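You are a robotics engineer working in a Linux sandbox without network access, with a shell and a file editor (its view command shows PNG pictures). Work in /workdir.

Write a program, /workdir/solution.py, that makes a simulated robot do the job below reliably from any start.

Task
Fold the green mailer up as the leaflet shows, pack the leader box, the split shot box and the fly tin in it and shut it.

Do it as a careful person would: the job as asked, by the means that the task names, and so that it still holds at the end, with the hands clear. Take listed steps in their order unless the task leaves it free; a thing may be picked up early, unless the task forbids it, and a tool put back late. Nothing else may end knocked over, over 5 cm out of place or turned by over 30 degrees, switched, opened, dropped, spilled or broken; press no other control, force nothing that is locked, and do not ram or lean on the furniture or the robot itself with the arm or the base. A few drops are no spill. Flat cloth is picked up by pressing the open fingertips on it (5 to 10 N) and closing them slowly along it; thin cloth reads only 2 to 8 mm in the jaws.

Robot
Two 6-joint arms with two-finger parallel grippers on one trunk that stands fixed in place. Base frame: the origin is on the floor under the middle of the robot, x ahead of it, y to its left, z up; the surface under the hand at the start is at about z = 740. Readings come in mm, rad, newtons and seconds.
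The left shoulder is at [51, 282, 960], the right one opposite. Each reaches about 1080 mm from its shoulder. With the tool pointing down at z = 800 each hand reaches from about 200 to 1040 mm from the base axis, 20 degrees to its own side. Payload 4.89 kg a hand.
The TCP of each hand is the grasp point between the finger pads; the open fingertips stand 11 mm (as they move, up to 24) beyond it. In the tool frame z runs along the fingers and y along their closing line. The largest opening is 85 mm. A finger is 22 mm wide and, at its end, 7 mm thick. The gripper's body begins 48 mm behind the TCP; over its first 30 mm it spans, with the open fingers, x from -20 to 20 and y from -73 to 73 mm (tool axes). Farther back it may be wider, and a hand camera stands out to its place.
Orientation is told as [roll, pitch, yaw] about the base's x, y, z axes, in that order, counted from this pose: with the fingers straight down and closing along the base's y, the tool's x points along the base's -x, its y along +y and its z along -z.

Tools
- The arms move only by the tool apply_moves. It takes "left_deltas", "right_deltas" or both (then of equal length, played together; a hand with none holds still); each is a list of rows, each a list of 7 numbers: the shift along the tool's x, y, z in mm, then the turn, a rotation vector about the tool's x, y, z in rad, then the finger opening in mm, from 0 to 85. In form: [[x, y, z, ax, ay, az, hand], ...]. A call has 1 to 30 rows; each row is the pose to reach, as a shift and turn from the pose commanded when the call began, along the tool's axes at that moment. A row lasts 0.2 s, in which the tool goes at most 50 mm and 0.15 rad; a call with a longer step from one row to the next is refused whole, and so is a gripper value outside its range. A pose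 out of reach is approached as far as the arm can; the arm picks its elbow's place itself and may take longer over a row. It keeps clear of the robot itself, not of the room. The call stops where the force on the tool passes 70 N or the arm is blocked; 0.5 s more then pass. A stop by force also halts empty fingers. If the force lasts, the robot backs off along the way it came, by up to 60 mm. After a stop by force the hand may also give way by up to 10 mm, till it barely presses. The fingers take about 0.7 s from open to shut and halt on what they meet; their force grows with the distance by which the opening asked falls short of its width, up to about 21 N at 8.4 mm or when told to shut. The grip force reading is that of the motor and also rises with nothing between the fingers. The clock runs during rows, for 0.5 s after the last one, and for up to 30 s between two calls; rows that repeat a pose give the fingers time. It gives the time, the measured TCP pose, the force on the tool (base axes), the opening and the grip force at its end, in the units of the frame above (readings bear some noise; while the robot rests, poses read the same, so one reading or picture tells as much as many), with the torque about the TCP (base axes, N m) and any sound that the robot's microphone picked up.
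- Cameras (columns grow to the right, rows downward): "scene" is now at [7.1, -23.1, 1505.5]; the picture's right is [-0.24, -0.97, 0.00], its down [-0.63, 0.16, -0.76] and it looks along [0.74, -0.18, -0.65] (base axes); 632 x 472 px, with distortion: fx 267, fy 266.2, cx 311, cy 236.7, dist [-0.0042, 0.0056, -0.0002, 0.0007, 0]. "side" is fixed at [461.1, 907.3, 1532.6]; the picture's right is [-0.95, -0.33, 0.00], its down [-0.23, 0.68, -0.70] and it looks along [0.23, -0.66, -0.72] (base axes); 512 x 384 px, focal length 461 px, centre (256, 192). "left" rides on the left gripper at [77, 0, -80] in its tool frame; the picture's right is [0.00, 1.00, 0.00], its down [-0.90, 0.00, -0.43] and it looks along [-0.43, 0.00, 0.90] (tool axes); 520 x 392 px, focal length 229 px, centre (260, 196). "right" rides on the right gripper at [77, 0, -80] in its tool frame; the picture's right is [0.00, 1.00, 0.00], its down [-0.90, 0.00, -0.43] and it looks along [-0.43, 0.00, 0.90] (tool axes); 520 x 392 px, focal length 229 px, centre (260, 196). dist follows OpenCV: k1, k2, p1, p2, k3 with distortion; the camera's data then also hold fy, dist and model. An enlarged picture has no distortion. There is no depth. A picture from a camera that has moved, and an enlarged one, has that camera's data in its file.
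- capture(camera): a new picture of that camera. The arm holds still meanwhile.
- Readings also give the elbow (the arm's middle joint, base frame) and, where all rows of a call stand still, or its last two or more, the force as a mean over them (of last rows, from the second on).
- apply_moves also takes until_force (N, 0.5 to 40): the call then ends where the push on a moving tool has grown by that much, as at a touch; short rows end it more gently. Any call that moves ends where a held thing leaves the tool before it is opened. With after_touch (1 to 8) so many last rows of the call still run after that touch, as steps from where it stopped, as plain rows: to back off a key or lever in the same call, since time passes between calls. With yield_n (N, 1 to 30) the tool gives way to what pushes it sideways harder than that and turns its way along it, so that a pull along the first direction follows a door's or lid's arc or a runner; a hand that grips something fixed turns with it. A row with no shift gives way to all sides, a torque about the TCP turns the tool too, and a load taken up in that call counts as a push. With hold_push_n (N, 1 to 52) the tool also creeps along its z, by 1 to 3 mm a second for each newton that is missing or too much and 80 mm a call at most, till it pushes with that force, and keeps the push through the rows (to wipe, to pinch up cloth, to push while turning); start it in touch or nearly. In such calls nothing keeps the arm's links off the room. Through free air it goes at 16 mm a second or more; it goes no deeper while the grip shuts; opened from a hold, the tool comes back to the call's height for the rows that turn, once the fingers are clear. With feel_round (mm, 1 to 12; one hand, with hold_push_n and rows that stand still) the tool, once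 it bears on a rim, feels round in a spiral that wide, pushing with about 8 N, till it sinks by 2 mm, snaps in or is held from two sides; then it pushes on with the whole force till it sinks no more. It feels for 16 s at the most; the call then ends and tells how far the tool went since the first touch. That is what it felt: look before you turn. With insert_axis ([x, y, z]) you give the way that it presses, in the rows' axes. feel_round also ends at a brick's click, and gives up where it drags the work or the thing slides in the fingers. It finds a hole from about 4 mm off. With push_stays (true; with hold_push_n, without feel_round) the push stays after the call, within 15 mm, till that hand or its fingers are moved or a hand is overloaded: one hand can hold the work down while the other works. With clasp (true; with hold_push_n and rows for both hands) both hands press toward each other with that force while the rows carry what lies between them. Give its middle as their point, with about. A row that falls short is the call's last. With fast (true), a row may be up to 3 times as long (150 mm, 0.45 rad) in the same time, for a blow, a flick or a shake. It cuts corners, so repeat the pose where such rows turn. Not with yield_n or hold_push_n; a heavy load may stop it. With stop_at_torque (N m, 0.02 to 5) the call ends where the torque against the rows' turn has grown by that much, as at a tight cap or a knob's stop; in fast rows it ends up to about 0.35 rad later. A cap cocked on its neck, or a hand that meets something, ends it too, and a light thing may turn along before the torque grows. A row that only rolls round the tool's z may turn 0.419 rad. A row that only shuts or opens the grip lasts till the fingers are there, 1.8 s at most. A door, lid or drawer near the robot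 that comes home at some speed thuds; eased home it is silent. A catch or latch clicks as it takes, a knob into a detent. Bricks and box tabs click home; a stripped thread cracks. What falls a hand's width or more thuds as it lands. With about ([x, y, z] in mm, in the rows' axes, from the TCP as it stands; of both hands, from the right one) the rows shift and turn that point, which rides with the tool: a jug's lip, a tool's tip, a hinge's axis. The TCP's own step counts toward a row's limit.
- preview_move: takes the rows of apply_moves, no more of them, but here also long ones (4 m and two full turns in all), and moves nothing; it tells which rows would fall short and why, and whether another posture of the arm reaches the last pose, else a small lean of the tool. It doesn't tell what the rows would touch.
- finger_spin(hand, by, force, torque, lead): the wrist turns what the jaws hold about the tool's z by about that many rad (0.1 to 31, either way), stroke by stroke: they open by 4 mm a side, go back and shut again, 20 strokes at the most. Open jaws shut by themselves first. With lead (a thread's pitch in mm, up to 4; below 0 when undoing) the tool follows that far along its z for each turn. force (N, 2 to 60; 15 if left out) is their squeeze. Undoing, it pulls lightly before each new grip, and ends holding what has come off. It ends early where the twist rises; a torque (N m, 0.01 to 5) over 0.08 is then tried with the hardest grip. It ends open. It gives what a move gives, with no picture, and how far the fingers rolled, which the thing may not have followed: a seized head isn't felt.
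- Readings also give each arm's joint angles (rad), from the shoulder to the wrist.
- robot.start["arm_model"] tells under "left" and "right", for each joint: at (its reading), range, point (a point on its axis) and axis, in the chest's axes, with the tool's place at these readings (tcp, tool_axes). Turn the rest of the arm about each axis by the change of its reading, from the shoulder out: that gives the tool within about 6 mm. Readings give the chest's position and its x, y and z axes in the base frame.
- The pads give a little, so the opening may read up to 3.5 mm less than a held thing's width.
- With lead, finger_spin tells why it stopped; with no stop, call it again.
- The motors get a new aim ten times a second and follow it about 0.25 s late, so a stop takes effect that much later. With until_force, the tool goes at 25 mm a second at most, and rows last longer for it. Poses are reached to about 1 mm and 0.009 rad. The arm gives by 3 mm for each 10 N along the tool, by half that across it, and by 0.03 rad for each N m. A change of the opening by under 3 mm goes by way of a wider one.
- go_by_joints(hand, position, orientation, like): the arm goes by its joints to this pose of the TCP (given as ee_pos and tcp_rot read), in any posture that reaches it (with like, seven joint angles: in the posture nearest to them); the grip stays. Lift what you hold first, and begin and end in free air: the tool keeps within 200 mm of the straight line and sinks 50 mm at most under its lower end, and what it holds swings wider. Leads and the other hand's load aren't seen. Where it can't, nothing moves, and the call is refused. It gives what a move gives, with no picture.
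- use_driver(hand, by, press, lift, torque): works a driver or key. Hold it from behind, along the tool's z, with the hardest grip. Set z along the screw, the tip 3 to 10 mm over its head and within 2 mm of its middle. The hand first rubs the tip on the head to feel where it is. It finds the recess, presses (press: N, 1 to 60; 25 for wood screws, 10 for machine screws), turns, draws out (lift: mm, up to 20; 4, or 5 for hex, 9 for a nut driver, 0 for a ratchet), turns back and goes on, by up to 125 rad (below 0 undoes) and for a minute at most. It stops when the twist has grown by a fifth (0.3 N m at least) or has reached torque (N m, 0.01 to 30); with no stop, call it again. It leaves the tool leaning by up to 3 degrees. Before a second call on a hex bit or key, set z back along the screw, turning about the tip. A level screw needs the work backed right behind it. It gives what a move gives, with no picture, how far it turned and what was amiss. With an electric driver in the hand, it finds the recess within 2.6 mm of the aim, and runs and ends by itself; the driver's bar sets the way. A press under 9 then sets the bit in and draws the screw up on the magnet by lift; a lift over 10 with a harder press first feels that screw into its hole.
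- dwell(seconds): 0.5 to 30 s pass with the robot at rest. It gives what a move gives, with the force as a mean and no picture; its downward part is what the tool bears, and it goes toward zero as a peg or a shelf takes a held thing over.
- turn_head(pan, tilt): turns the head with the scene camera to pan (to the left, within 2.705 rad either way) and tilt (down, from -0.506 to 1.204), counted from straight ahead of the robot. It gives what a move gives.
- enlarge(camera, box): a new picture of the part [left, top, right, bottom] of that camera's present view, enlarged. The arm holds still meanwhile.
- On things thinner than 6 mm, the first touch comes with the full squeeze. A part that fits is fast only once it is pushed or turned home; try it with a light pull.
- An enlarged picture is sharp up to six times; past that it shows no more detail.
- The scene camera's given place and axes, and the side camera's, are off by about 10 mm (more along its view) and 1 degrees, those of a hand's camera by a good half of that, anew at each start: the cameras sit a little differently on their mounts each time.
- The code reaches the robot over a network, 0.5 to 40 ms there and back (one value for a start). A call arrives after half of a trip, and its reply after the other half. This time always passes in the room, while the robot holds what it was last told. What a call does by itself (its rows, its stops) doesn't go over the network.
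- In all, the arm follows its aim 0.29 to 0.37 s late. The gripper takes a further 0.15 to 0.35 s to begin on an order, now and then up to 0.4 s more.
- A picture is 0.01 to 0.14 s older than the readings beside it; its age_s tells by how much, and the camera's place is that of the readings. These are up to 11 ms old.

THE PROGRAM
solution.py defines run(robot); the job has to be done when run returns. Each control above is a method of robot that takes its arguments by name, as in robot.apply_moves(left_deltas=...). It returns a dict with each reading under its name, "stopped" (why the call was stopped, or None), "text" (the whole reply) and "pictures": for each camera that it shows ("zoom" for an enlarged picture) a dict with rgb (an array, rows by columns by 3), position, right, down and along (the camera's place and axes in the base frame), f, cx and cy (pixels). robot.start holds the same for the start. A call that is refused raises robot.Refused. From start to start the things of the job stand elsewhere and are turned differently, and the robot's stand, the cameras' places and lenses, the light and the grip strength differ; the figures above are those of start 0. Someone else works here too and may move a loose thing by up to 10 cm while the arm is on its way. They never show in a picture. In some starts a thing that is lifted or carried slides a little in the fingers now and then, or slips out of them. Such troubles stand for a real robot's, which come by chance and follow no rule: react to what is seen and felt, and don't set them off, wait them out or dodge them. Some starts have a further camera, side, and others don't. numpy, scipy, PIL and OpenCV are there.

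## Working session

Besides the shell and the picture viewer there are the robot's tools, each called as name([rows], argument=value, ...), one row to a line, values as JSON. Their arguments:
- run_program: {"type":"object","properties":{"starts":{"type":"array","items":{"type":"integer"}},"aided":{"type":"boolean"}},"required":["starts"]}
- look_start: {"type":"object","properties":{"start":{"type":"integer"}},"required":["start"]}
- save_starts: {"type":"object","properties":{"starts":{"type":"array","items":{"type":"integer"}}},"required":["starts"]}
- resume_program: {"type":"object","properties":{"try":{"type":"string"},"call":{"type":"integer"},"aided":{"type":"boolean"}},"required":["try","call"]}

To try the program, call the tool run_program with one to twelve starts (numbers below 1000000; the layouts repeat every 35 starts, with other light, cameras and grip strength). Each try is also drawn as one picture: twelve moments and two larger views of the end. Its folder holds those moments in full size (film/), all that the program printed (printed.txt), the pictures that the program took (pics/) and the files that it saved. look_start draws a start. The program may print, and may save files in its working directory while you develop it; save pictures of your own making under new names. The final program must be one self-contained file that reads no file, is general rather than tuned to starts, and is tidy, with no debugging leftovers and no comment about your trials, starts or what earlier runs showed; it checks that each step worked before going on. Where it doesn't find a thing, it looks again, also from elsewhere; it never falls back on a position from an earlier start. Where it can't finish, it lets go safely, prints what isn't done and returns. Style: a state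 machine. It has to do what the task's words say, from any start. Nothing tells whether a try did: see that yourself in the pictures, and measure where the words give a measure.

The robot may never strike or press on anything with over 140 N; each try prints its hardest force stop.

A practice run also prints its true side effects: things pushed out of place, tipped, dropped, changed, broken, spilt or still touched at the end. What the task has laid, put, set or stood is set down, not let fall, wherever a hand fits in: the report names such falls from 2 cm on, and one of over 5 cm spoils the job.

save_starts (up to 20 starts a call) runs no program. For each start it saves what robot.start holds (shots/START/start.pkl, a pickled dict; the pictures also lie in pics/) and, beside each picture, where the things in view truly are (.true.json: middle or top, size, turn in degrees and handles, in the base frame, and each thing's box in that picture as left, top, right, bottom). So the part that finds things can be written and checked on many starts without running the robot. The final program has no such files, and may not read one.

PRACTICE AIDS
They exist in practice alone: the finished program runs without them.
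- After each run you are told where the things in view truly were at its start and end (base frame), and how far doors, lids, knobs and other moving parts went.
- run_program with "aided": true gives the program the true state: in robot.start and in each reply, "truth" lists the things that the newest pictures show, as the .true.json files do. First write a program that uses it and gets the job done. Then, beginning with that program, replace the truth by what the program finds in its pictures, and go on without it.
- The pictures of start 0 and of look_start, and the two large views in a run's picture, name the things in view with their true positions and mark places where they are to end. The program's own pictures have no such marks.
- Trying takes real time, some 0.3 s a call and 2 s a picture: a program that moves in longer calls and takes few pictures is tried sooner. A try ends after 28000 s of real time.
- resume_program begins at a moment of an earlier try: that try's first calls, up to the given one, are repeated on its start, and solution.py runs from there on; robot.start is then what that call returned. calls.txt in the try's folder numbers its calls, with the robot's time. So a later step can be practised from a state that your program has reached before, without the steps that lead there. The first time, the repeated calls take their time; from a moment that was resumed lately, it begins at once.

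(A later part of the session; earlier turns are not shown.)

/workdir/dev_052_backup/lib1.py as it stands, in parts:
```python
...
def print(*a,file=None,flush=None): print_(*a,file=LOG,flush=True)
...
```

```bash
cd /workdir && sed -n 330,600p dev/p4_job.py
```

```text
            grip = Pose(vec(s * (206 + back - min(wall / 12, 4.5)), 0, CARD / 2), aim((s, -0.3, 0), -Y), gap)
            return placed(panel_frames({outer: wall, inner: np.interp(wall, [first, 90], [45, 4])})[inner], grip)

        first = self.angles[outer] if self.angles[outer] > 8 else 0
        self.hold_base(hand, beside_edge(inner, offset))
        self.rub_up(hand, inner, offset, 9, 70)
        mouth = shifted(raised(first, 30), turn(Y, -s * first) @ (s * 7, 0, -8))
        self.go({hand: [shifted(self.at(hand), lack(self.at(hand).tip[2], 50) * Z), shifted(mouth, (s * 45, 0, 28))]})
        self.go({hand: [mouth]}, step=12)
        self.go({hand: [raised(first, gap) for gap in (20, 8, 0, 0)]})
        self.go({hand: [raised(a) for a in steps(first, 91, 6)]})
        self.hands.wait(2)
        self.go({hand: [raised(a) for a in steps(91, 48, 10)]})
        self.go({hand: [raised(48, 30)] * 2 + [raised(48, 30, 45)]})
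        self.let_up(HAND[-s])
        self.confirm({outer: 47, inner: 23}, 15)

    def crease_top(self, hand):
        s, outer, top = SIDE[hand], hand + " outer wall", hand + " wall top"

        def on_top(wall, slope, ahead, force=0.0, off=0.0):
            """The fingers' flat end lies across the crease at the head of the outer wall."""
            c, sin = cos_sin(slope)
            normal, across = vec(s * c, 0, sin), vec(-s * sin, 0, c)
            axes = aim(normal - 0.15 * Y, -across)
            crease = carry(panel_frames({outer: wall})[outer], PANELS[top].hinge - 10 * Y)
            tip = crease + (CARD / 2 + off + reach_toward(axes, -normal)) * normal + ahead * across
            return pressing(Pose(tip, axes, 0), -force * normal)

        self.hold_base(hand, on_top(35, 48, -8, off=75))
        self.go({hand: [on_top(35, 48, -8, off=15)] + [on_top(a, 48, -8) for a in steps(35, 85, 8)]
                 + [on_top(88, 40, 3)]})
        self.go({hand: [on_top(90, 35, 3, 8)] + [on_top(90, a, 3, 17) for a in steps(30, 98, 4)]})
        self.hands.wait(8)
        self.go({hand: [on_top(90, 95, 3, off=5), on_top(90, 80, 0, off=70)]}, step=10)
        self.go({hand: [aside(hand)]})
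        self.let_up(HAND[-s])
        self.confirm({top: 53}, 18, {outer: 51, hand + " inner wall": 26})

    def lock_side(self, hand):
        """Rolls the inner wall over the ears between the jaws, then presses its tab home."""
        s, clicks = SIDE[hand], self.hands.clicks
        face = PANELS["right outer wall"].hinge[0] + CARD / 2

        def astride(out, height, lean, gap):
            """The outer finger's tip so far outside the upright wall; the other finger reaches over it."""
            c, sin = cos_sin(lean)
            return Pose(vec(s * (face + out - gap / 2 * c), 0, height + gap / 2 * sin),
                        aim((s * sin, -0.5, c), -Y), gap)

        def centred(height, gap):
            return shifted(astride(0, height, 0, 10), gap=gap)

        self.hold_base(hand, astride(75, 130, 10, 60))
        self.go({hand: [astride(75, 45, 35, 60)]})
        self.go({hand: [astride(0, 48, 35, 60)]
                 + [astride(0, 48, lean, 40 + lean * 4 / 7) for lean in steps(35, 0, 5)]}, step=10)
        for _ in range(3):
            self.go({hand: [astride(0, 18, 0, 36)]}, step=5)
            self.hands.wait(4)
            # Rising while the jaws close lifts the tab over the base, on which it would jam.
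            self.go({hand: [astride(0, np.interp(gap, [8, 24], [29, 18]), 0, gap) for gap in steps(36, 8, 3.5)]})
            self.go({hand: [centred(29, 0)] * 2})
            if self.hands.gap(hand) < 12:
                break
        self.go({hand: [centred(20, 0)]}, step=3)
        self.hands.wait(2)
        # Sliding down with a lighter squeeze strokes the tab into the mouth of its slot.
        self.go({hand: [centred(height, 6) for height in (20, 20, 10)]}, step=2)
        self.go({hand: [centred(height, 24) for height in (10, 10, 10, 85)]})
        top = Pose(vec(s * 96, -8, 65.5), aim((0, -0.1, 1), s * X), 0)
        self.go({hand: [shifted(top, 20 * Z)] * 2})
        self.go({hand: [pressing(top, -22 * Z)]}, step=4)
        self.hands.wait(1)
        seated = self.hands.clicks > clicks or self.really_at(hand).tip[2] < top.tip[2] + 0.6
        self.go({hand: [shifted(top, 20 * Z)]}, step=10)
        self.go({hand: [aside(hand)]})
        self.let_up(HAND[-s])
        self.confirm(side_angles(hand, 90, 92, 87), 15)
        if not seated:
            raise Failure("the tab has not clicked into its slot")

    def steady(self, hand):
        """Stands two fingertips on the top of that hand's side wall."""
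        s = SIDE[hand]
        axes = aim((0.36 * s, 0, 1), s * X)
        pose = Pose(vec(s * 98.2, -17, 66) + 5 * axes[:, 0], axes, 50)
        self.travel({hand: shifted(pose, 10 * Z)})
        self.go({hand: [pressing(pose, -30 * Z)]}, step=5)

    def unsteady(self, hand):
        self.go({hand: [shifted(self.really_at(hand), 12 * Z, self.at(hand).gap)]}, step=8)
        self.go({hand: [shifted(self.at(hand), (SIDE[hand] * 40, -20, 30))]})

    def fold_wing(self, hand):
        """A wing has to lean in a little, so that it goes down between the side wall and the things."""
        s, name = SIDE[hand], hand + " lid wing"
        farthest = 156 if self.angles[name] < 80 else 163

        def pushing(a):
            wrist = blend(a, [0, 70, 150], [(1.2 * s, 0.1, 1), (s, -0.5, 1), (0.4 * s, -1.1, 1)])
            lid = np.interp(a, [0, 30, 150], [0, 4, 84 - self.angles["back wall"]])
            return touching(self.bent({name: a, "lid": lid}), name, (s * 128, 172), aim(wrist, -Y))

        self.steady(HAND[-s])
        self.go({hand: [shifted(pushing(-35), (s * 70, -60, 0)), shifted(pushing(-35), s * 60 * X), pushing(-35)]})
        self.go({hand: [pushing(a) for a in steps(-35, farthest, 8)]})
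        self.hands.wait(9)
        self.go({hand: [pushing(a) for a in steps(farthest, 65, 12)] + [aside(hand)]})
        self.unsteady(HAND[-s])
        self.confirm({name: 95}, 4.5)

    def on_lid(self, name, spot, lid, flap):
        return carry(panel_frames(self.bent({"lid": lid, "tuck flap": flap}))[name], (*spot, 0))

    def fold_flap(self, hand):
        s, name = SIDE[hand], "tuck flap"
        sag, first = 90 - self.angles["back wall"], self.angles[name]

        def pinching(flap, gap, back=0.0):
            grip = Pose(vec(s * 10, 250 + back, CARD / 2), aim(Y, s * X), gap)
            return placed(panel_frames(self.bent({"lid": -flap / 16, name: flap}))[name], grip)

        def pushing(flap, lean, gap):
            return spanning(hand, self.on_lid(name, (s * 10, 250), -5, flap), -1, lean, gap)

        self.steady(HAND[-s])
        self.travel({hand: pinching(first, 50, 40)}, height=245)
        self.go({hand: [pinching(first, 50)]}, step=12)
        self.go({hand: [pinching(first, gap) for gap in (30, 15, 0, 0, 0)]})
        self.go({hand: [pinching(a, 0) for a in steps(first, 80, 5)]})
        self.hands.wait(4)
        self.go({hand: [pushing(80, 75 - sag, gap) for gap in steps(3, 50, 6)]})
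        self.go({hand: [pushing(80, lean, 50) for lean in steps(75 - sag, 30, 6)]
                 + [pushing(a, 30, 50) for a in steps(80, 120, 6)]})
        self.hands.wait(6)
        self.go({hand: [pushing(a, 30, 50) for a in steps(120, 45, 10)] + [shifted(pushing(45, 30, 50), 40 * Z)]})
        self.go({hand: [lookout(hand)]})
        self.unsteady(HAND[-s])
        self.confirm({name: 65}, 17)

    def shut_lid(self, hand):
        s = SIDE[hand]
        first = 180 - self.angles["back wall"] - self.angles["lid"]
        force = 12 if first > 16 else 25

        def spot(name, v, slope, flap):
            wall = np.interp(slope, [50, 85], [90, self.angles["back wall"]])
            return carry(panel_frames({"back wall": wall, "lid": 180 - wall - slope, "tuck flap": flap})[name],
                         (s * 10, v, 0))

        def tucking(slope, flap, slack=1.0):
            """The near finger holds the flap in while the far one lies against the lid."""
            lean = np.interp(slope, [24, 60], [26, 0])
            near, far = spot("tuck flap", 245, slope, flap), spot("lid", 200, slope, flap)
            c, sin = cos_sin(slope)
            return spanning(hand, near, 1, lean, (far - near) @ (0, sin, c) / cos_sin(slope + lean)[1] + slack)

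        def closing(slope, lean=4, gap=66):
            return spanning(hand, spot("lid", np.interp(lean, [4, 24], [176, 168]), slope, 0), -1, lean, gap)

        self.steady(HAND[-s])
        if first > 16:
            self.travel({hand: shifted(tucking(first, 45, 25), 25 * Z)}, height=235)
            self.go({hand: [tucking(first, a, 25) for a in steps(39, 116, 6)]})
            self.go({hand: [tucking(first, 116, slack) for slack in steps(25, 1, 6)]
                     + [tucking(a, 116) for a in steps(first, 16, 3)]})
            self.go({hand: [closing(16, lean, gap) for lean, gap in ((21, 46), (15, 46), (9, 53))]})
        self.travel({hand: closing(16)}, height=self.at(hand).tip[2])
        self.go({hand: [closing(a) for a in steps(16, 0, 3)] + [pressing(closing(0), -force * Z)]}, step=4)
        self.hands.wait(12)
        down = self.really_at(hand).tip[2] < closing(0).tip[2]
        self.go({hand: [shifted(closing(0), 30 * Z)]}, step=8)
        self.travel({hand: lookout(hand)}, height=230)
        self.unsteady(HAND[-s])
        self.hands.wait(5)
        self.mailer = self.mailer.bent(LID_SPRUNG_BACK)
        self.confirm({"lid": 91, "tuck flap": 88}, 6, {"back wall": 91})
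        if not down:
            raise Failure("the lid does not go all the way down")


# ---------------------------------------------------------------- making room and packing

WIDE, TIGHT = 30, -12


def grip(name, slack):
    """The pose for holding a thing that stands on the table, in its frame."""
    return shifted(standing(0, -4, aim((0, -0.29, 1), -Y), 0, THINGS[name].grip), gap=THINGS[name].width + slack)


def intrusion(points):
    """How far, along u and v, points in the mailer have to move to be out of the way of the wings and the flap."""
    return lack(points[:, :2].min(axis=0), (-80.5, -43)) - lack((80.5, 99), points[:, :2].max(axis=0))


class Packer(Folder):
    """The whole job: besides folding, it sets up the workplace and handles the loose things."""

    def __init__(self, robot):
        super().__init__(robot)
        self.goal = self.route = None
        self.distances = cycle((400, 470, 350))
        self.things = {}
        self.taken, self.packed = [], set()
        self.astray, self.nudges = None, Counter()

    def find_things(self, view, names):
        edge, end = find_table(view) if self.bench is None else (self.bench.edge, self.bench.end)
        for name in names:
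            lying, match = find_thing(view, name, Chart((edge, end), (1060, 620), 2.0))
            if match > 0.82:
                self.things[name] = lying

    def find_blank(self):
        """Looks for the flat mailer with the head, and failing that with the hands. Gives the head's view."""
        overview = self.overview()
        for view in chain([overview], self.look_around(400)):
            mailer, match = locate_mailer(view, {})
            if match > 0.7:
                self.mailer = fit_edges(mailer, [overview], (15, 8, 4, 3))
                return overview
        raise Failure("the flat mailer is not to be seen")

    def align_head(self):
        """Corrects the head camera's aim by a closer look at the blank with a hand's camera."""
        self.eyes.mounts.update({camera: np.eye(4) for camera in CAMERAS})
        self.eyes.turn_head(0, 0.85)
        overview = self.find_blank()
        hand, middle = nearer_hand(self.place[:2, 3]), carry(self.place, BLANK_MIDDLE)
        self.hands.move({hand: [self.viewpoint(hand, middle, next(self.distances), TOOL_DOWN)]})
        view = self.view(hand, 90)
        mailer, _ = locate_mailer(view, {}, [self.mailer.yaw])
        self.mailer = fit_edges(mailer or self.mailer, [view], (25, 15, 8, 4, 3))
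        rays = [unit(carry(np.linalg.inv(overview.pose), point)) for point in (middle, carry(self.place, BLANK_MIDDLE))]
        self.eyes.mounts["scene"] = frame(cv2.Rodrigues(np.cross(*rays))[0])
        self.fit_mounts([view, overview], ("scene", hand))

    def calibrate(self, distance):
        """Finds how the cameras sit on their mounts from views of the flat blank."""
        x, y, _ = station_of(self.mailer)
        target, square = vec(min(x, 740), np.clip(y, -60, 60), TABLE_Z), turn(Z, SQUARE)
        self.go_home()
        views = [self.view("scene")]
        for hand, s in SIDE.items():
            for axes in (aim(Z, (s, 0.1, 0)), lookout(hand).axes,
                         aim((0, -0.3, 1), -Y), aim((0.2 * s, 0, 1), (-s, -0.1, 0))):
                pose = self.viewpoint(hand, target, distance, square @ axes)
                self.hands.move({hand: [pose] * 3})
                views.append(self.view(hand))
            self.go_home()
        self.fit_mounts(views, CAMERAS)

    def fit_mounts(self, views, cameras):
        self.mailer = fit_edges(self.mailer, views, (20, 12, 8, 5, 3, 3, 2), cameras=cameras)
        if support(self.mailer, views).mean() < 0.55:
            raise Failure("the views of the blank do not agree")

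    def survey(self):
        """Finds the blank, the things and the free room, and names the state that has to come next."""
        view = self.find_blank()
        self.find_things(view, THINGS)
        self.bench = Bench(view, self.mailer, self.things)
        if self.goal is None:
            self.goal = self.bench.workplace()
        self.route = self.bench.slide_path(self.mailer, self.goal, self.things)
        if self.bench.in_the_way(self.things, self.route):
            return "move a thing out of the way"
        return "slide the blank into place" if travel_of(self.route[0] - self.goal) > 20 else "refine the calibration"
```

```bash
cd /workdir && sed -n 600,840p dev/p4_job.py; cat dev/shim.py; cat dev/mk.sh
```

```text
    def slide(self):
        """Slides the blank over the table between the fingertips of both hands, which barely touch the table."""
        def caging(part, play, height):
            return {hand: [self.local(Pose(vec(*tip, levels[hand] + height), TOOL_DOWN, 0))
                           for tip in nook_tips(part, nook, play)]
                    for hand, nook in zip(HANDS, cage)}

        cage, stations = self.bench.stroke(self.route)
        if len(stations) < 2:
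            raise Failure("the blank lies out of reach")
        levels = dict.fromkeys(HANDS, TABLE_Z)
        self.go(caging(stations[:1], 14, 100))
        self.go(caging(stations[:1], 14, 12))
        self.go(caging(stations[:1], 14, -2), step=6)
        levels = {hand: TABLE_Z - 2 + np.clip(0.3 * self.hands.force(hand)[2], 0, 3) for hand in HANDS}
        self.go(caging(stations[:1], 14, 0))
        self.go(caging(stations, 1.5, 0), step=7)
        self.go(caging(stations[-1:], 8, 4), step=6)
        self.go(caging(stations[-1:], 8, 100))

    def check_blank(self):
        self.observe({"front wall": 60})
        if self.angles["front wall"] < 20 and travel_of(station_of(self.mailer) - self.goal) > 50:
            self.folded = {}
            return SURVEY
        return None

    def locate(self, name):
        """Looks for a thing on the table with the head, and failing that with the hands."""
        self.things.pop(name, None)
        for view in chain([self.overview()], self.look_around(250)):
            self.find_things(view, [name])
            if name in self.things:
                return
        raise Failure(f"the {name} is not to be found")

    def grasp(self, hand, name):
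        """The frame of a thing, with its y away from the hand's camera, that suits best for taking it off the table."""
        thing = THINGS[name]
        obstacles = np.vstack([self.mailer.rim(slice(None), RIM_POINT)]
                              + [thing_outline(*other) for other in self.things.items() if other[0] != name])
        ways = [self.things[name] @ frame(turn(Z, a))
                for a in range(90, 450, 180 if thing.length > thing.width else 10)]
        return min(ways, key=lambda way: self.bench.awkwardness(hand, placed(way, grip(name, WIDE)), obstacles))

    def look_closely(self, hand, name, margin):
        """Finds a thing anew with a hand's camera. Tells how far it is from where it was thought to be."""
        middle = self.things[name][:3, 3]
        view = self.eyes.view(hand, widened(middle + 9 * Z, margin))
        chart = Chart(middle[:2] - margin, middle[:2] + margin, 1.0)
        lying, match = best_match(find_thing(view, name, chart, floor) for floor in (0, -7, 7))
        if match < 0.7:
            return np.inf
        self.things[name] = lying
        return np.linalg.norm(lying[:3, 3] - middle)

    def reach_for(self, name):
        """Brings a hand down over a thing, looking on the way whether it is still there."""
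        def hovering(height):
            return {hand: shifted(self.local(placed(self.grasp(hand, name), grip(name, WIDE))), height * Z)}

        for attempt in range(5):
            if name not in self.things:
                self.locate(name)
            hand = nearer_hand(self.things[name][:2, 3])
            spot = carry(np.linalg.inv(self.place), self.things[name][:3, 3])[:2]
            if self.folded and (abs(spot) < (180, 130)).all():
                del self.things[name]
                self.drag(hand, spot, vec(SIDE[hand] * 230 - spot[0], 0))
                continue
            self.travel(hovering(95))
            shift = self.look_closely(hand, name, 160)
            if shift < 25:
                self.travel(hovering(30), height=0)
                if self.look_closely(hand, name, 70) < 10 or (attempt > 1 and shift < 3):
                    return hand
            elif np.isinf(shift):
                del self.things[name]
        raise Failure(f"the {name} is not where it was seen")

    def pick_up(self, name):
        hand = self.reach_for(name)
        way = self.grasp(hand, name)
        grips = [self.local(placed(way, grip(name, slack))) for slack in (WIDE, 10, 0, TIGHT, TIGHT)]
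        self.travel({hand: shifted(grips[0], 30 * Z)}, height=0)
        self.go({hand: grips}, step=10)
        self.hands.load = Load(hand, name, grips[-1])
        del self.things[name]
        self.go({hand: [shifted(grips[-1], 23 * Z)]}, step=10)
        return hand

    def set_down(self, hand, pose, opening):
        self.go({hand: [shifted(pose, 20 * Z)]}, step=10)
        self.lower(hand, pose)
        self.hands.load = None
        self.go({hand: [shifted(self.at(hand), gap=pose.gap + opening)] * 3})

    def drag(self, hand, spot, by):
        """Presses a fingertip on a thing that cannot be grasped where it lies, and draws it along."""
        axes = aim((0, -0.15 - np.clip(spot[1], -20, 20) / 200, 1), -Y)
        self.travel({hand: Pose(vec(*spot, 85), axes, 0)})
        self.lower(hand, Pose(vec(*spot, 10), axes, 0))
        touch = pressing(shifted(self.really_at(hand), gap=0), -6 * Z)
        self.go({hand: [touch, shifted(touch, (*by, 0))]}, step=4)
        self.go({hand: [shifted(self.really_at(hand), 90 * Z, 0)]}, step=15)

    def park(self):
        name = self.bench.in_the_way(self.things, self.route)[0]
        spot = self.bench.parking_spot(name, self.things, self.route)
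        hand = self.pick_up(name)
        laid = self.local(placed(spot, grip(name, TIGHT)))
        self.go({hand: [shifted(laid, 23 * Z)]}, step=25)
        self.set_down(hand, laid, 30)
        self.go({hand: [shifted(self.at(hand), 100 * Z)]})
        self.things[name] = spot @ frame(turn(Z, 90))

    def look_inside(self):
        """Points, in the mailer's frame, of each thing seen in it: its outline, or a patch if it does not lie flat."""
        self.observe({})
        self.travel({"right": Pose(vec(0, 70, 245), aim(Z, -Y), 85)})
        floor = carry(self.place, [(-88, -48, 20), (88, -48, 20), (88, 48, 20), (-88, 48, 20)])
        view = self.eyes.view("right", widened(floor, 20))
        self.travel({"right": lookout("right")})
        chart = Chart(self.place[:2, 3] - 115, self.place[:2, 3] + 115, 1.0)
        unexplained, seen = chart.cover([floor]), {}
        for name in self.taken:
            lying, match = best_match(find_thing(view, name, chart, CARD + under) for under in (0, 17))
            colour = cv2.blur(sample(np.float32(thing_colour(view, name)), chart.pixels(view, 20)), (7, 7))
            coloured = patches(unexplained & (colour > 0.4), 500)
            if match > 0.9 and within(floor[:, :2], lying[None, :2, 3])[0]:
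                seen[name] = thing_outline(name, lying)
            elif coloured:
                seen[name] = chart.points(20)[coloured[0]]
            else:
                continue
            unexplained &= ~chart.cover([cv2.convexHull(np.float32(seen[name][:, :2]))[:, 0]])
        return {name: carry(np.linalg.inv(self.place), points) for name, points in seen.items()}

    def check_packing(self):
        """Names the state that has to come next, unless all things lie in the mailer as they should."""
        seen = self.look_inside()
        self.packed |= set(seen)
        for name, points in seen.items():
            if intrusion(points).any() and self.nudges[name] < 4:
                self.nudges[name] += 1
                self.astray = points
                return "nudge a packed thing"
        return next(("pack the " + name for name in THINGS if name not in self.packed), None)

    def nudge(self):
        spot, needed = np.clip(self.astray[:, :2].mean(axis=0), (-60, -18), (60, 18)), intrusion(self.astray)
        s = 1 if spot[0] > 0 else -1
        self.steady(HAND[-s])
        self.drag(HAND[s], spot, 2 * needed + 8 * np.sign(needed))
        self.unsteady(HAND[-s])

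    def pack(self, name):
        """Lays a thing in its berth, tilted so that the hand keeps clear of the side wall."""
        thing = THINGS[name]
        edge = vec(-thing.high_side * thing.width / 2, 0, 0)
        tilt = turn(Y, -17 * thing.high_side)
        laid = placed(frame(tilt, vec(*thing.berth, CARD + 0.5) + edge - tilt @ edge), grip(name, TIGHT))
        back = -laid.axes[:, 2] * (1, 0.3, 1)
        if name not in self.taken:
            self.taken.append(name)
        hand = self.pick_up(name)
        self.travel({hand: Pose(vec(SIDE[hand] * 250, -40, 100), laid.axes, laid.gap)}, height=25)
        self.travel({hand: shifted(laid, 20 * Z + 70 * back)})
        self.set_down(hand, laid, 18)
        self.go({hand: [shifted(self.at(hand), by) for by in (10 * Z, 10 * Z + 85 * back)]}, step=12)

    def recover(self):
        """Clears the hands after a failure and looks at what has become of the mailer."""
        self.let_go()
        if self.folded:
            self.observe({})


# ---------------------------------------------------------------- the state machine

State = namedtuple("State", "action argument then otherwise", defaults=(None, None, None))
ALIGN, SURVEY, CHECK_PACKING = "align the head camera", "survey the table", "check the packing"

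# Unless a state or its action names another, the one below follows it, and after a failure it is tried again.
STATES = {
    ALIGN: State(Packer.align_head),
    "calibrate the cameras": State(Packer.calibrate, 490, otherwise=ALIGN),
    SURVEY: State(Packer.survey),
    "move a thing out of the way": State(Packer.park, then=SURVEY, otherwise=SURVEY),
    "slide the blank into place": State(Packer.slide, then=SURVEY, otherwise=SURVEY),
    "refine the calibration": State(Packer.calibrate, 330, otherwise=ALIGN),
    "check where the blank lies": State(Packer.check_blank),
    "raise the front wall": State(Packer.raise_front_wall, otherwise="check where the blank lies"),
    "raise the back wall": State(Packer.raise_back_wall),
    "fold the right ears in": State(Packer.fold_ears, "right"),
    "fold the left ears in": State(Packer.fold_ears, "left"),
    "straighten the walls": State(Packer.straighten_walls),
    "raise the right side": State(Packer.raise_side, "right"),
    "raise the left side": State(Packer.raise_side, "left"),
    "crease the top of the right side": State(Packer.crease_top, "right"),
    "lock the right side": State(Packer.lock_side, "right"),
    "crease the top of the left side": State(Packer.crease_top, "left"),
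    "lock the left side": State(Packer.lock_side, "left"),
    **{"pack the " + name: State(Packer.pack, name, then=CHECK_PACKING, otherwise=CHECK_PACKING) for name in THINGS},
    "nudge a packed thing": State(Packer.nudge, then=CHECK_PACKING, otherwise=CHECK_PACKING),
    CHECK_PACKING: State(Packer.check_packing),
    "fold the right lid wing": State(Packer.fold_wing, "right"),
    "fold the left lid wing": State(Packer.fold_wing, "left"),
    "fold the tuck flap": State(Packer.fold_flap, "left"),
    "shut the lid": State(Packer.shut_lid, "left"),
    "take the hands away": State(Packer.go_home),
}
MOST_FAILURES, MOST_VISITS = 6, 24


def run(robot):
    job, names = Packer(robot), list(STATES)
    visits, failures = Counter(), Counter()
    name, failed = ALIGN, False
    while name:
        state = STATES[name]
        visits[name] += 1
        if failures[name] >= MOST_FAILURES or visits[name] > MOST_VISITS:
            job.let_go()
            job.go_home()
            unpacked = [thing for thing in THINGS if thing not in job.packed]
            print(f"Not done: {name}, and the steps after it. Not packed: {', '.join(unpacked) or 'nothing'}.")
            return
        try:
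            if failed:
                job.recover()
            chosen = state.action(job, state.argument) if state.argument else state.action(job)
            name, failed = chosen or state.then or dict(zip(names, names[1:])).get(name), False
        except (Failure, robot.Refused) as trouble:
            print(f"Could not {name}: {trouble}.")
            failures[name] += 1
            name, failed = state.otherwise or name, True
    print("The mailer is folded, packed and shut.")

# ================= dev shim
import time
T0=time.time(); LOG=open('log.txt','w')
np.set_printoptions(precision=1, suppress=True, linewidth=200)
def log(*a): print(*a,file=LOG,flush=True)
SHORT={'front wall':'F','back wall':'B','lid':'lid','tuck flap':'T'}
def short(n): return SHORT.get(n,''.join(w[0] for w in n.split()))
def truth_angles(r): return {t['name'].replace('green mailer ',''):t['now'] for t in r.get('truth',[]) if 'now' in t}
def true_things(r): return {t['name']:table_frame(*t['centre'][:2],t['yaw']) for t in r.get('truth',[]) if t['name'] in THINGS}
class DevRobot:
    def __init__(s,robot): s.r=robot; s.start=robot.start; s.Refused=robot.Refused; s.n=0; s.job=None; s.prev={}; s.last=robot.start; s.pl=true_place(robot.start,np.eye(4)); s.ang=truth_angles(robot.start); s.th=true_things(robot.start)
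    def __getattr__(s,name):
        def f(**kw):
            r=getattr(s.r,name)(**kw); s.n+=1
            if 'truth' in r: s.last=r; s.ang.update(truth_angles(r)); s.pl=true_place(r,s.pl); s.th.update(true_things(r))
            if name in('apply_moves','dwell') and s.job is not None and VERBOSE:
                inv=np.linalg.inv(s.pl); out=[]
                for h in HANDS:
                    A=Rotation.from_euler('xyz',r[h+'_tcp_rot']).as_matrix()@TOOL_DOWN
                    tip=carry(inv,vec(*r[h+'_ee_pos'])+tip_length(r[h+'_finger_gap'])*A[:,2]); F=inv[:3,:3]@vec(*r[h+'_ft_force'])
                    if h+'_deltas' in kw: out.append(f"{h[0].upper()}({tip[0]:.0f},{tip[1]:.0f},{tip[2]:.1f})g{r[h+'_finger_gap']:.0f}")
                    if np.linalg.norm(F)>2 and (h+'_deltas' in kw or np.linalg.norm(F-s.prev.get(h,0))>5): s.prev[h]=F; out.append(f"f{h[0].upper()}({F[0]:.0f},{F[1]:.0f},{F[2]:.0f})")
                extra=[l.replace('; the commanded pose is now the measured one','').replace('the held thing left the tool','HELD')[:90] for l in r['text'].split('\n') if not re.match(r'(time|left_|right_|chest|head pan|stops so far|(left|right) joints allow)',l)]
                log(f" {s.n} t{r['time']:.0f}",*out,'|',s.changes(r),*extra)
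            elif 'truth' in r and VERBOSE:
                c=s.changes(r)
                if c: log(f' {s.n} {name} |',c)
            return r
        return f
    def changes(s,r):
        o={short(n):round(a) for n,a in truth_angles(r).items()}
        for t in r.get('truth',[]):
            if t['name']=='green mailer': o['M']=(*map(int,t['centre'][:2]),int(t['yaw']),t['tilt'])
            elif 'foot_top_z' in t and 'leaflet' not in t['name']:
                p=carry(np.linalg.inv(s.pl),t['centre'])
                if t['name'] in THINGS: o[t['name'][:3]]=(*map(int,p.round() if abs(p[0])<110 and abs(p[1])<70 else t['centre']),int(t['yaw']),t['tilt'])
        o={k:v for k,v in o.items() if np.abs(np.subtract(v,s.prev.get(k,0))).max()>1}
        c=' '.join(f'{k}={v}'.replace(' ','') for k,v in sorted(o.items())); s.prev.update(o); return c
def true_place(r,old):
    T={t['name'].replace('green mailer ',''):t for t in r.get('truth',[])}
    if 'green mailer' not in T: return old
    m=T['green mailer']; F=panel_frames(truth_angles(r)); a=[vec(0,0)]; b=[m['centre'][:2]]
    for n,t in T.items():
        if 'pivot' in t and (PANELS[n].parent=='base' or (n.endswith('top') and PANELS[n].parent in T)):
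            a.append(carry(F[n],PANELS[n].hinge)[:2]); b.append(t['pivot'][:2])
    a=np.array(a); b=np.array(b); best=min(m['yaw']+np.linspace(-.45,.45,19),key=lambda y:np.var(b-a@turn(Z,y)[:2,:2].T,0).sum()+.1*(y-m['yaw'])**2)
    return table_frame(*(b-a@turn(Z,best)[:2,:2].T).mean(0),best)
VERBOSE=True
import pickle,os,traceback
TAG=['start']; REC=[0]
def perr(m,pl):
    d=np.linalg.inv(pl)@m; return vec(d[0,3],d[1,3],np.degrees(np.arctan2(d[1,0],d[0,0])))
_View=View.__init__
def _keep(s,camera,picture,wood,mounts): _View(s,camera,picture,wood,mounts); s.picture=picture
View.__init__=_keep
_view=Eyes.view
def _rec(s,camera,points):
    v=_view(s,camera,points); R=s.robot; REC[0]+=1
    pic={k:x for k,x in v.picture.items() if k!='rgb'}; pic['png']=cv2.imencode('.png',v.picture['rgb'])[1]; m=R.job.mailer
    pickle.dump(dict(tag=TAG[0],n=R.n,camera=camera,pic=pic,mounts=dict(s.mounts),wood=s.wood[camera],pl=R.pl,ang=dict(R.ang),th=dict(R.th),raw=R.last.get('truth'),belief=m and (m.x,m.y,m.yaw,m.angles),things=dict(R.job.things),hands={h:tuple(s.hands.measured(h)) for h in HANDS}),open(f'v{REC[0]:03d}.pkl','wb'))
    return v
Eyes.view=_rec

def told(j): 
    R=j.eyes.robot; old=j.__dict__.setdefault('told',{}); aided=bool(R.ang)
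    o=[f'{short(k)}={v:.0f}'+(f'/{R.ang.get(k,0):.0f}' if aided and abs(v-R.ang.get(k,0))>4 else '') for k,v in j.angles.items() if abs(v-old.get(k,0))>3.5]
    j.told=dict(j.angles); return [vec(j.mailer.x,j.mailer.y,j.mailer.yaw).round(),perr(j.place,R.pl) if aided else '',*o]
def terr(j,n):
    R=j.eyes.robot
    if n not in R.th or n not in j.things: return j.things[n][:2,3] if n in j.things else None
    e=perr(j.things[n],R.th[n]); e[2]=wrapped(e[2],180)*(n!='fly tin'); return e
def after(name,say):
    f=getattr(Packer,name)
    def g(s,*a,**k):
        r=f(s,*a,**k); log(*say(s,r,*a)); return r
    setattr(Packer,name,g)
after('fit_mounts',lambda s,r,v,c:['>>  mounts',' '.join(f'{support(s.mailer,[x]).mean():.2f}' for x in v),*told(s),*[f'{k[0]}{m[:3,3].round()}' for k,m in s.eyes.mounts.items()],*[(100*w).round() for w in s.eyes.wood.values()]])
after('observe',lambda s,r,e:['>>  saw',f'{support(s.mailer,r).mean():.2f}',*told(s)])
after('look_closely',lambda s,r,h,n,m:['>>  close',n[:3],m,f'{r:.0f}',terr(s,n)])
after('look_inside',lambda s,r:['>>  inside',*[f"{n[:3]}{'' if len(p)==24 else '~'}{p[:,:2].mean(0).round()}"+(str(intrusion(p)) if intrusion(p).any() else '') for n,p in r.items()]])
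def save(j,name):
    m=j.mailer; pickle.dump(dict(state=name,mailer=m and (m.x,m.y,m.yaw,m.angles),bench=j.bench and j.bench.__dict__,job={k:getattr(j,k) for k in('goal','route','things','folded','taken','packed','astray','nudges')},
      eyes={k:v for k,v in j.eyes.__dict__.items() if k not in('robot','hands')},aimed={h:tuple(p) for h,p in j.hands.aimed.items()}),open(f'job{j.eyes.robot.n}.pkl','wb'))
def load(j,path):
    d=pickle.load(open(path,'rb')); j.mailer=d['mailer'] and Mailer(*d['mailer']); j.__dict__.update(d['job']); j.eyes.__dict__.update(d['eyes']); j.hands.aimed={h:Pose(*p) for h,p in d['aimed'].items()}
    if d['bench']: j.bench=Bench.__new__(Bench); j.bench.__dict__.update(d['bench'])
    return d['state']
def wrap(name,f):
    def g(j,*a):
        TAG[0]=name; save(j,name); log('==',name,'call',j.eyes.robot.n)
        if name==STOP: raise Done
        try: r=f(j,*a)
        except Failure as e: log('>> FAIL',name,':',e); raise
        if name==SURVEY: log('>>  survey',*told(j),*[f'{n[0]}{terr(j,n)}' for n in THINGS],'goal',j.goal[:2],len(j.route))
        return r
    return g
class Done(Exception): pass
STOP=RESUME=None
_run=run; _init=Packer.__init__
def _init2(s,robot):
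    _init(s,robot); robot.job=s
    if RESUME:
        first=load(s,RESUME); robot.n=int(re.findall(r'job(\d+)',RESUME)[0])+3; old=STATES[ALIGN]
        def jump(j): STATES[ALIGN]=old; return PRE(j) or first
        STATES[ALIGN]=State(jump)
Packer.__init__=_init2
def PRE(j): pass
def run(robot):
    d=DevRobot(robot)
    if RESUME: d.start=dict(d.start,pictures={c:d.capture(camera=c)['pictures'][c] for c in CAMERAS[::-1]})
    for n,st in STATES.items(): STATES[n]=st._replace(action=wrap(n,st.action))
    try: _run(d); log('>> END',d.last.get('time'))
    except Done: pass
    except Exception: log('>> CRASH',traceback.format_exc())
#!/bin/bash
# mk.sh: body of run() on stdin
cd /workdir; cat dev/p[0-9]_*.py dev/shim.py > solution.py; cat >> solution.py; python3 -c "import ast;ast.parse(open('solution.py').read())"
```

```bash
cd /workdir && awk '/== raise the front wall/{f=1} f' runs/056_start1001/log.txt | cut -c1-220 | head -80; echo ------; grep -l "passed its limit" runs/05[0-6]*/log.txt runs/04*/log.txt 2>/dev/null
```

```text
== raise the front wall call 90
 91 t177 L(-25,-134,6.3)g0 R(-10,19,16.4)g70 | 
 92 t179 R(-10,18,6.8)g72 fR(1,-5,36) | 
 93 t181 L(-26,-128,-0.4)g0 fL(-1,-12,3) | 
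 94 t182 L(-26,-128,-0.3)g0 fL(-0,-16,3) | 
 95 t183 L(-25,-125,3.8)g0 fR(1,-0,7) | M=(634,-2,-90,0) stopped in row 6 (right hand): the force on the tool passed its limit at 70 N (the reading
 96 t186 L(-25,-118,28.2)g0 R(-11,17,6.5)g74 fR(1,-2,34) | 
 97 t188 L(-25,-99,51.3)g0 | 
 98 t190 L(-25,-142,25.6)g0 | 
 99 t193 L(-25,-130,-1.2)g0 fL(-1,-7,1) | 
 100 t194 L(-25,-130,-1.0)g0 fL(-1,-18,4) | 
 101 t197 L(-25,-117,27.7)g0 | 
 102 t199 L(-25,-99,50.8)g0 | 
 103 t200 L(-24,-143,25.6)g0 | 
 104 t203 L(-25,-130,-1.2)g0 fL(1,-4,1) | 
 105 t204 L(-25,-130,-1.0)g0 fL(-1,-18,5) | 
 106 t207 L(-25,-116,27.5)g0 | 
 107 t209 L(-25,-98,51.0)g0 | 
 108 t211 L(-25,-142,25.3)g0 | 
>> FAIL raise the front wall : the front wall does not come up off the table
 109 t215 L(-25,-144,238.7)g0 R(-11,52,238.9)g85 | 
== check where the blank lies call 109
 110 t219 L(-180,-74,240.3)g85 R(182,-71,237.6)g85 | 
>>  saw 0.91 [633.  -2. -90.] [ 0.2 -1.  -0. ]
== raise the front wall call 113
 114 t224 L(-24,-136,6.9)g0 R(-9,21,14.0)g70 | 
 115 t226 R(-10,19,6.9)g74 fR(3,-2,37) | 
 116 t228 L(-24,-125,0.4)g0 | 
 117 t229 L(-24,-125,0.5)g0 fL(-1,-16,4) | 
 118 t232 L(-24,-119,27.0)g0 fL(-4,-18,4) | F=25
 119 t234 L(-24,-97,53.7)g0 fL(-2,-8,6) | F=57
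 120 t236 L(-23,-138,26.4)g0 | F=24
 121 t242 L(-24,-20,27.3)g0 fL(-1,-5,11) | F=143 lfe=-15 rfe=-15
 122 t252 | lfe=-21 rfe=-21
 123 t254 L(-23,-108,72.1)g0 | F=85 lfe=-9 rfe=-9
 124 t256 R(-10,18,9.2)g70 |  stopped in row 3 (right hand): HELD
 125 t258 L(-24,-110,72.6)g0 R(-9,19,16.8)g70 | 
 126 t261 L(-180,-75,240.8)g85 R(180,-70,241.0)g85 | 
>>  saw 0.92 [635.  -1. -90.] [ 0.1 -0.5  0.1] F=85 lfe=-8 rfe=-7
== raise the back wall call 129
------
runs/050_start109/log.txt
runs/050_start127/log.txt
runs/052_start128/log.txt
runs/055_start9019/log.txt
runs/056_start1001/log.txt
runs/042_start102/log.txt
runs/042_start79/log.txt
```

```bash
cd /workdir && for f in runs/04[1-9]*/log.txt runs/05*/log.txt; do awk -v f=$f '/^==/{s=$0} /passed its limit/{print f, "|", s, "|", substr($0,1,170)}' $f; done | head -50
```

```text
runs/042_start102/log.txt | == slide the blank into place call 36 |  40 t73 L(-149,72,-0.0)g0 R(148,-64,0.1)g0 fR(1,-1,3) | M=(575,-36,-89,0) stopped in row 25 (right hand): the force on the tool passed its limit at 70 N (the readings are
runs/042_start79/log.txt | == raise the front wall call 70 |  73 t128 L(-26,-127,0.3)g0 fL(1,-1,2) fR(0,-2,12) | M=(640,20,-91,0) stopped in row 5 (right hand): the force on the tool passed its limit at 70 N (the readings are from 
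runs/050_start109/log.txt | == raise the right side call 160 |  169 t407 R(193,-1,27.6)g3 | M=(639,10,-92,0) riw=40 rwt=4 stopped in row 3 (left hand): the force on the tool passed its limit at 70 N (the readings
runs/050_start127/log.txt | == raise the front wall call 52 |  56 t112 L(-24,-128,0.1)g0 fR(-0,2,7) | M=(681,9,-90,0) stopped in row 3 (right hand): the force on the tool passed its limit at 70 N (the reading
runs/050_start127/log.txt | == raise the front wall call 61 |  65 t128 L(-23,-127,0.6)g0 fR(-1,2,3) | M=(684,9,-90,0) stopped in row 2 (right hand): the force on the tool passed its limit at 70 N (the reading
runs/052_start128/log.txt | == slide the blank into place call 22 |  26 t51 L(-95,218,0.2)g0 fL(-1,-0,4) R(157,-68,-0.0)g0 | M=(613,35,-31,0) stopped in row 14 (left hand): the force on the tool passed its limit at 70 N (the reading
runs/055_start9019/log.txt | == slide the blank into place call 22 |  26 t51 L(-153,68,0.3)g0 fL(1,-1,2) R(152,-69,0.3)g0 fR(0,-1,3) |  stopped in row 5 (right hand): the force on the tool passed its limit at 70 N (the reading
runs/056_start1001/log.txt | == raise the front wall call 90 |  95 t183 L(-25,-125,3.8)g0 fR(1,-0,7) | M=(634,-2,-90,0) stopped in row 6 (right hand): the force on the tool passed its limit at 70 N (the reading
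```

```bash
cd /workdir && cat dev/p[0-9]_*.py > solution.py && python3 -c "
import solution, ast, re
src=open('solution.py').read()
print('lines',src.count('\n'),'longest',max(map(len,src.split('\n'))))
t=ast.parse(src)
names=set()
for n in ast.walk(t):
    if isinstance(n,(ast.FunctionDef,ast.ClassDef)): names.add(n.name)
    elif isinstance(n,ast.Name) and isinstance(n.ctx,ast.Store): names.add(n.id)
    elif isinstance(n,ast.alias): names.add(n.asname or n.name)
    elif isinstance(n,ast.Attribute) and isinstance(n.ctx,ast.Store): names.add(n.attr)
print('used once:',[n for n in names if len(re.findall(r'\b'+n+r'\b',src))<2])
"; python3 -m pyflakes solution.py 2>&1 | head; grep -n "truth\|open(\|pickle" solution.py; cp solution.py dev/final_057.py
```

```text
lines 1675 longest 120
used once: []
python3.13: No module named pyflakes
```

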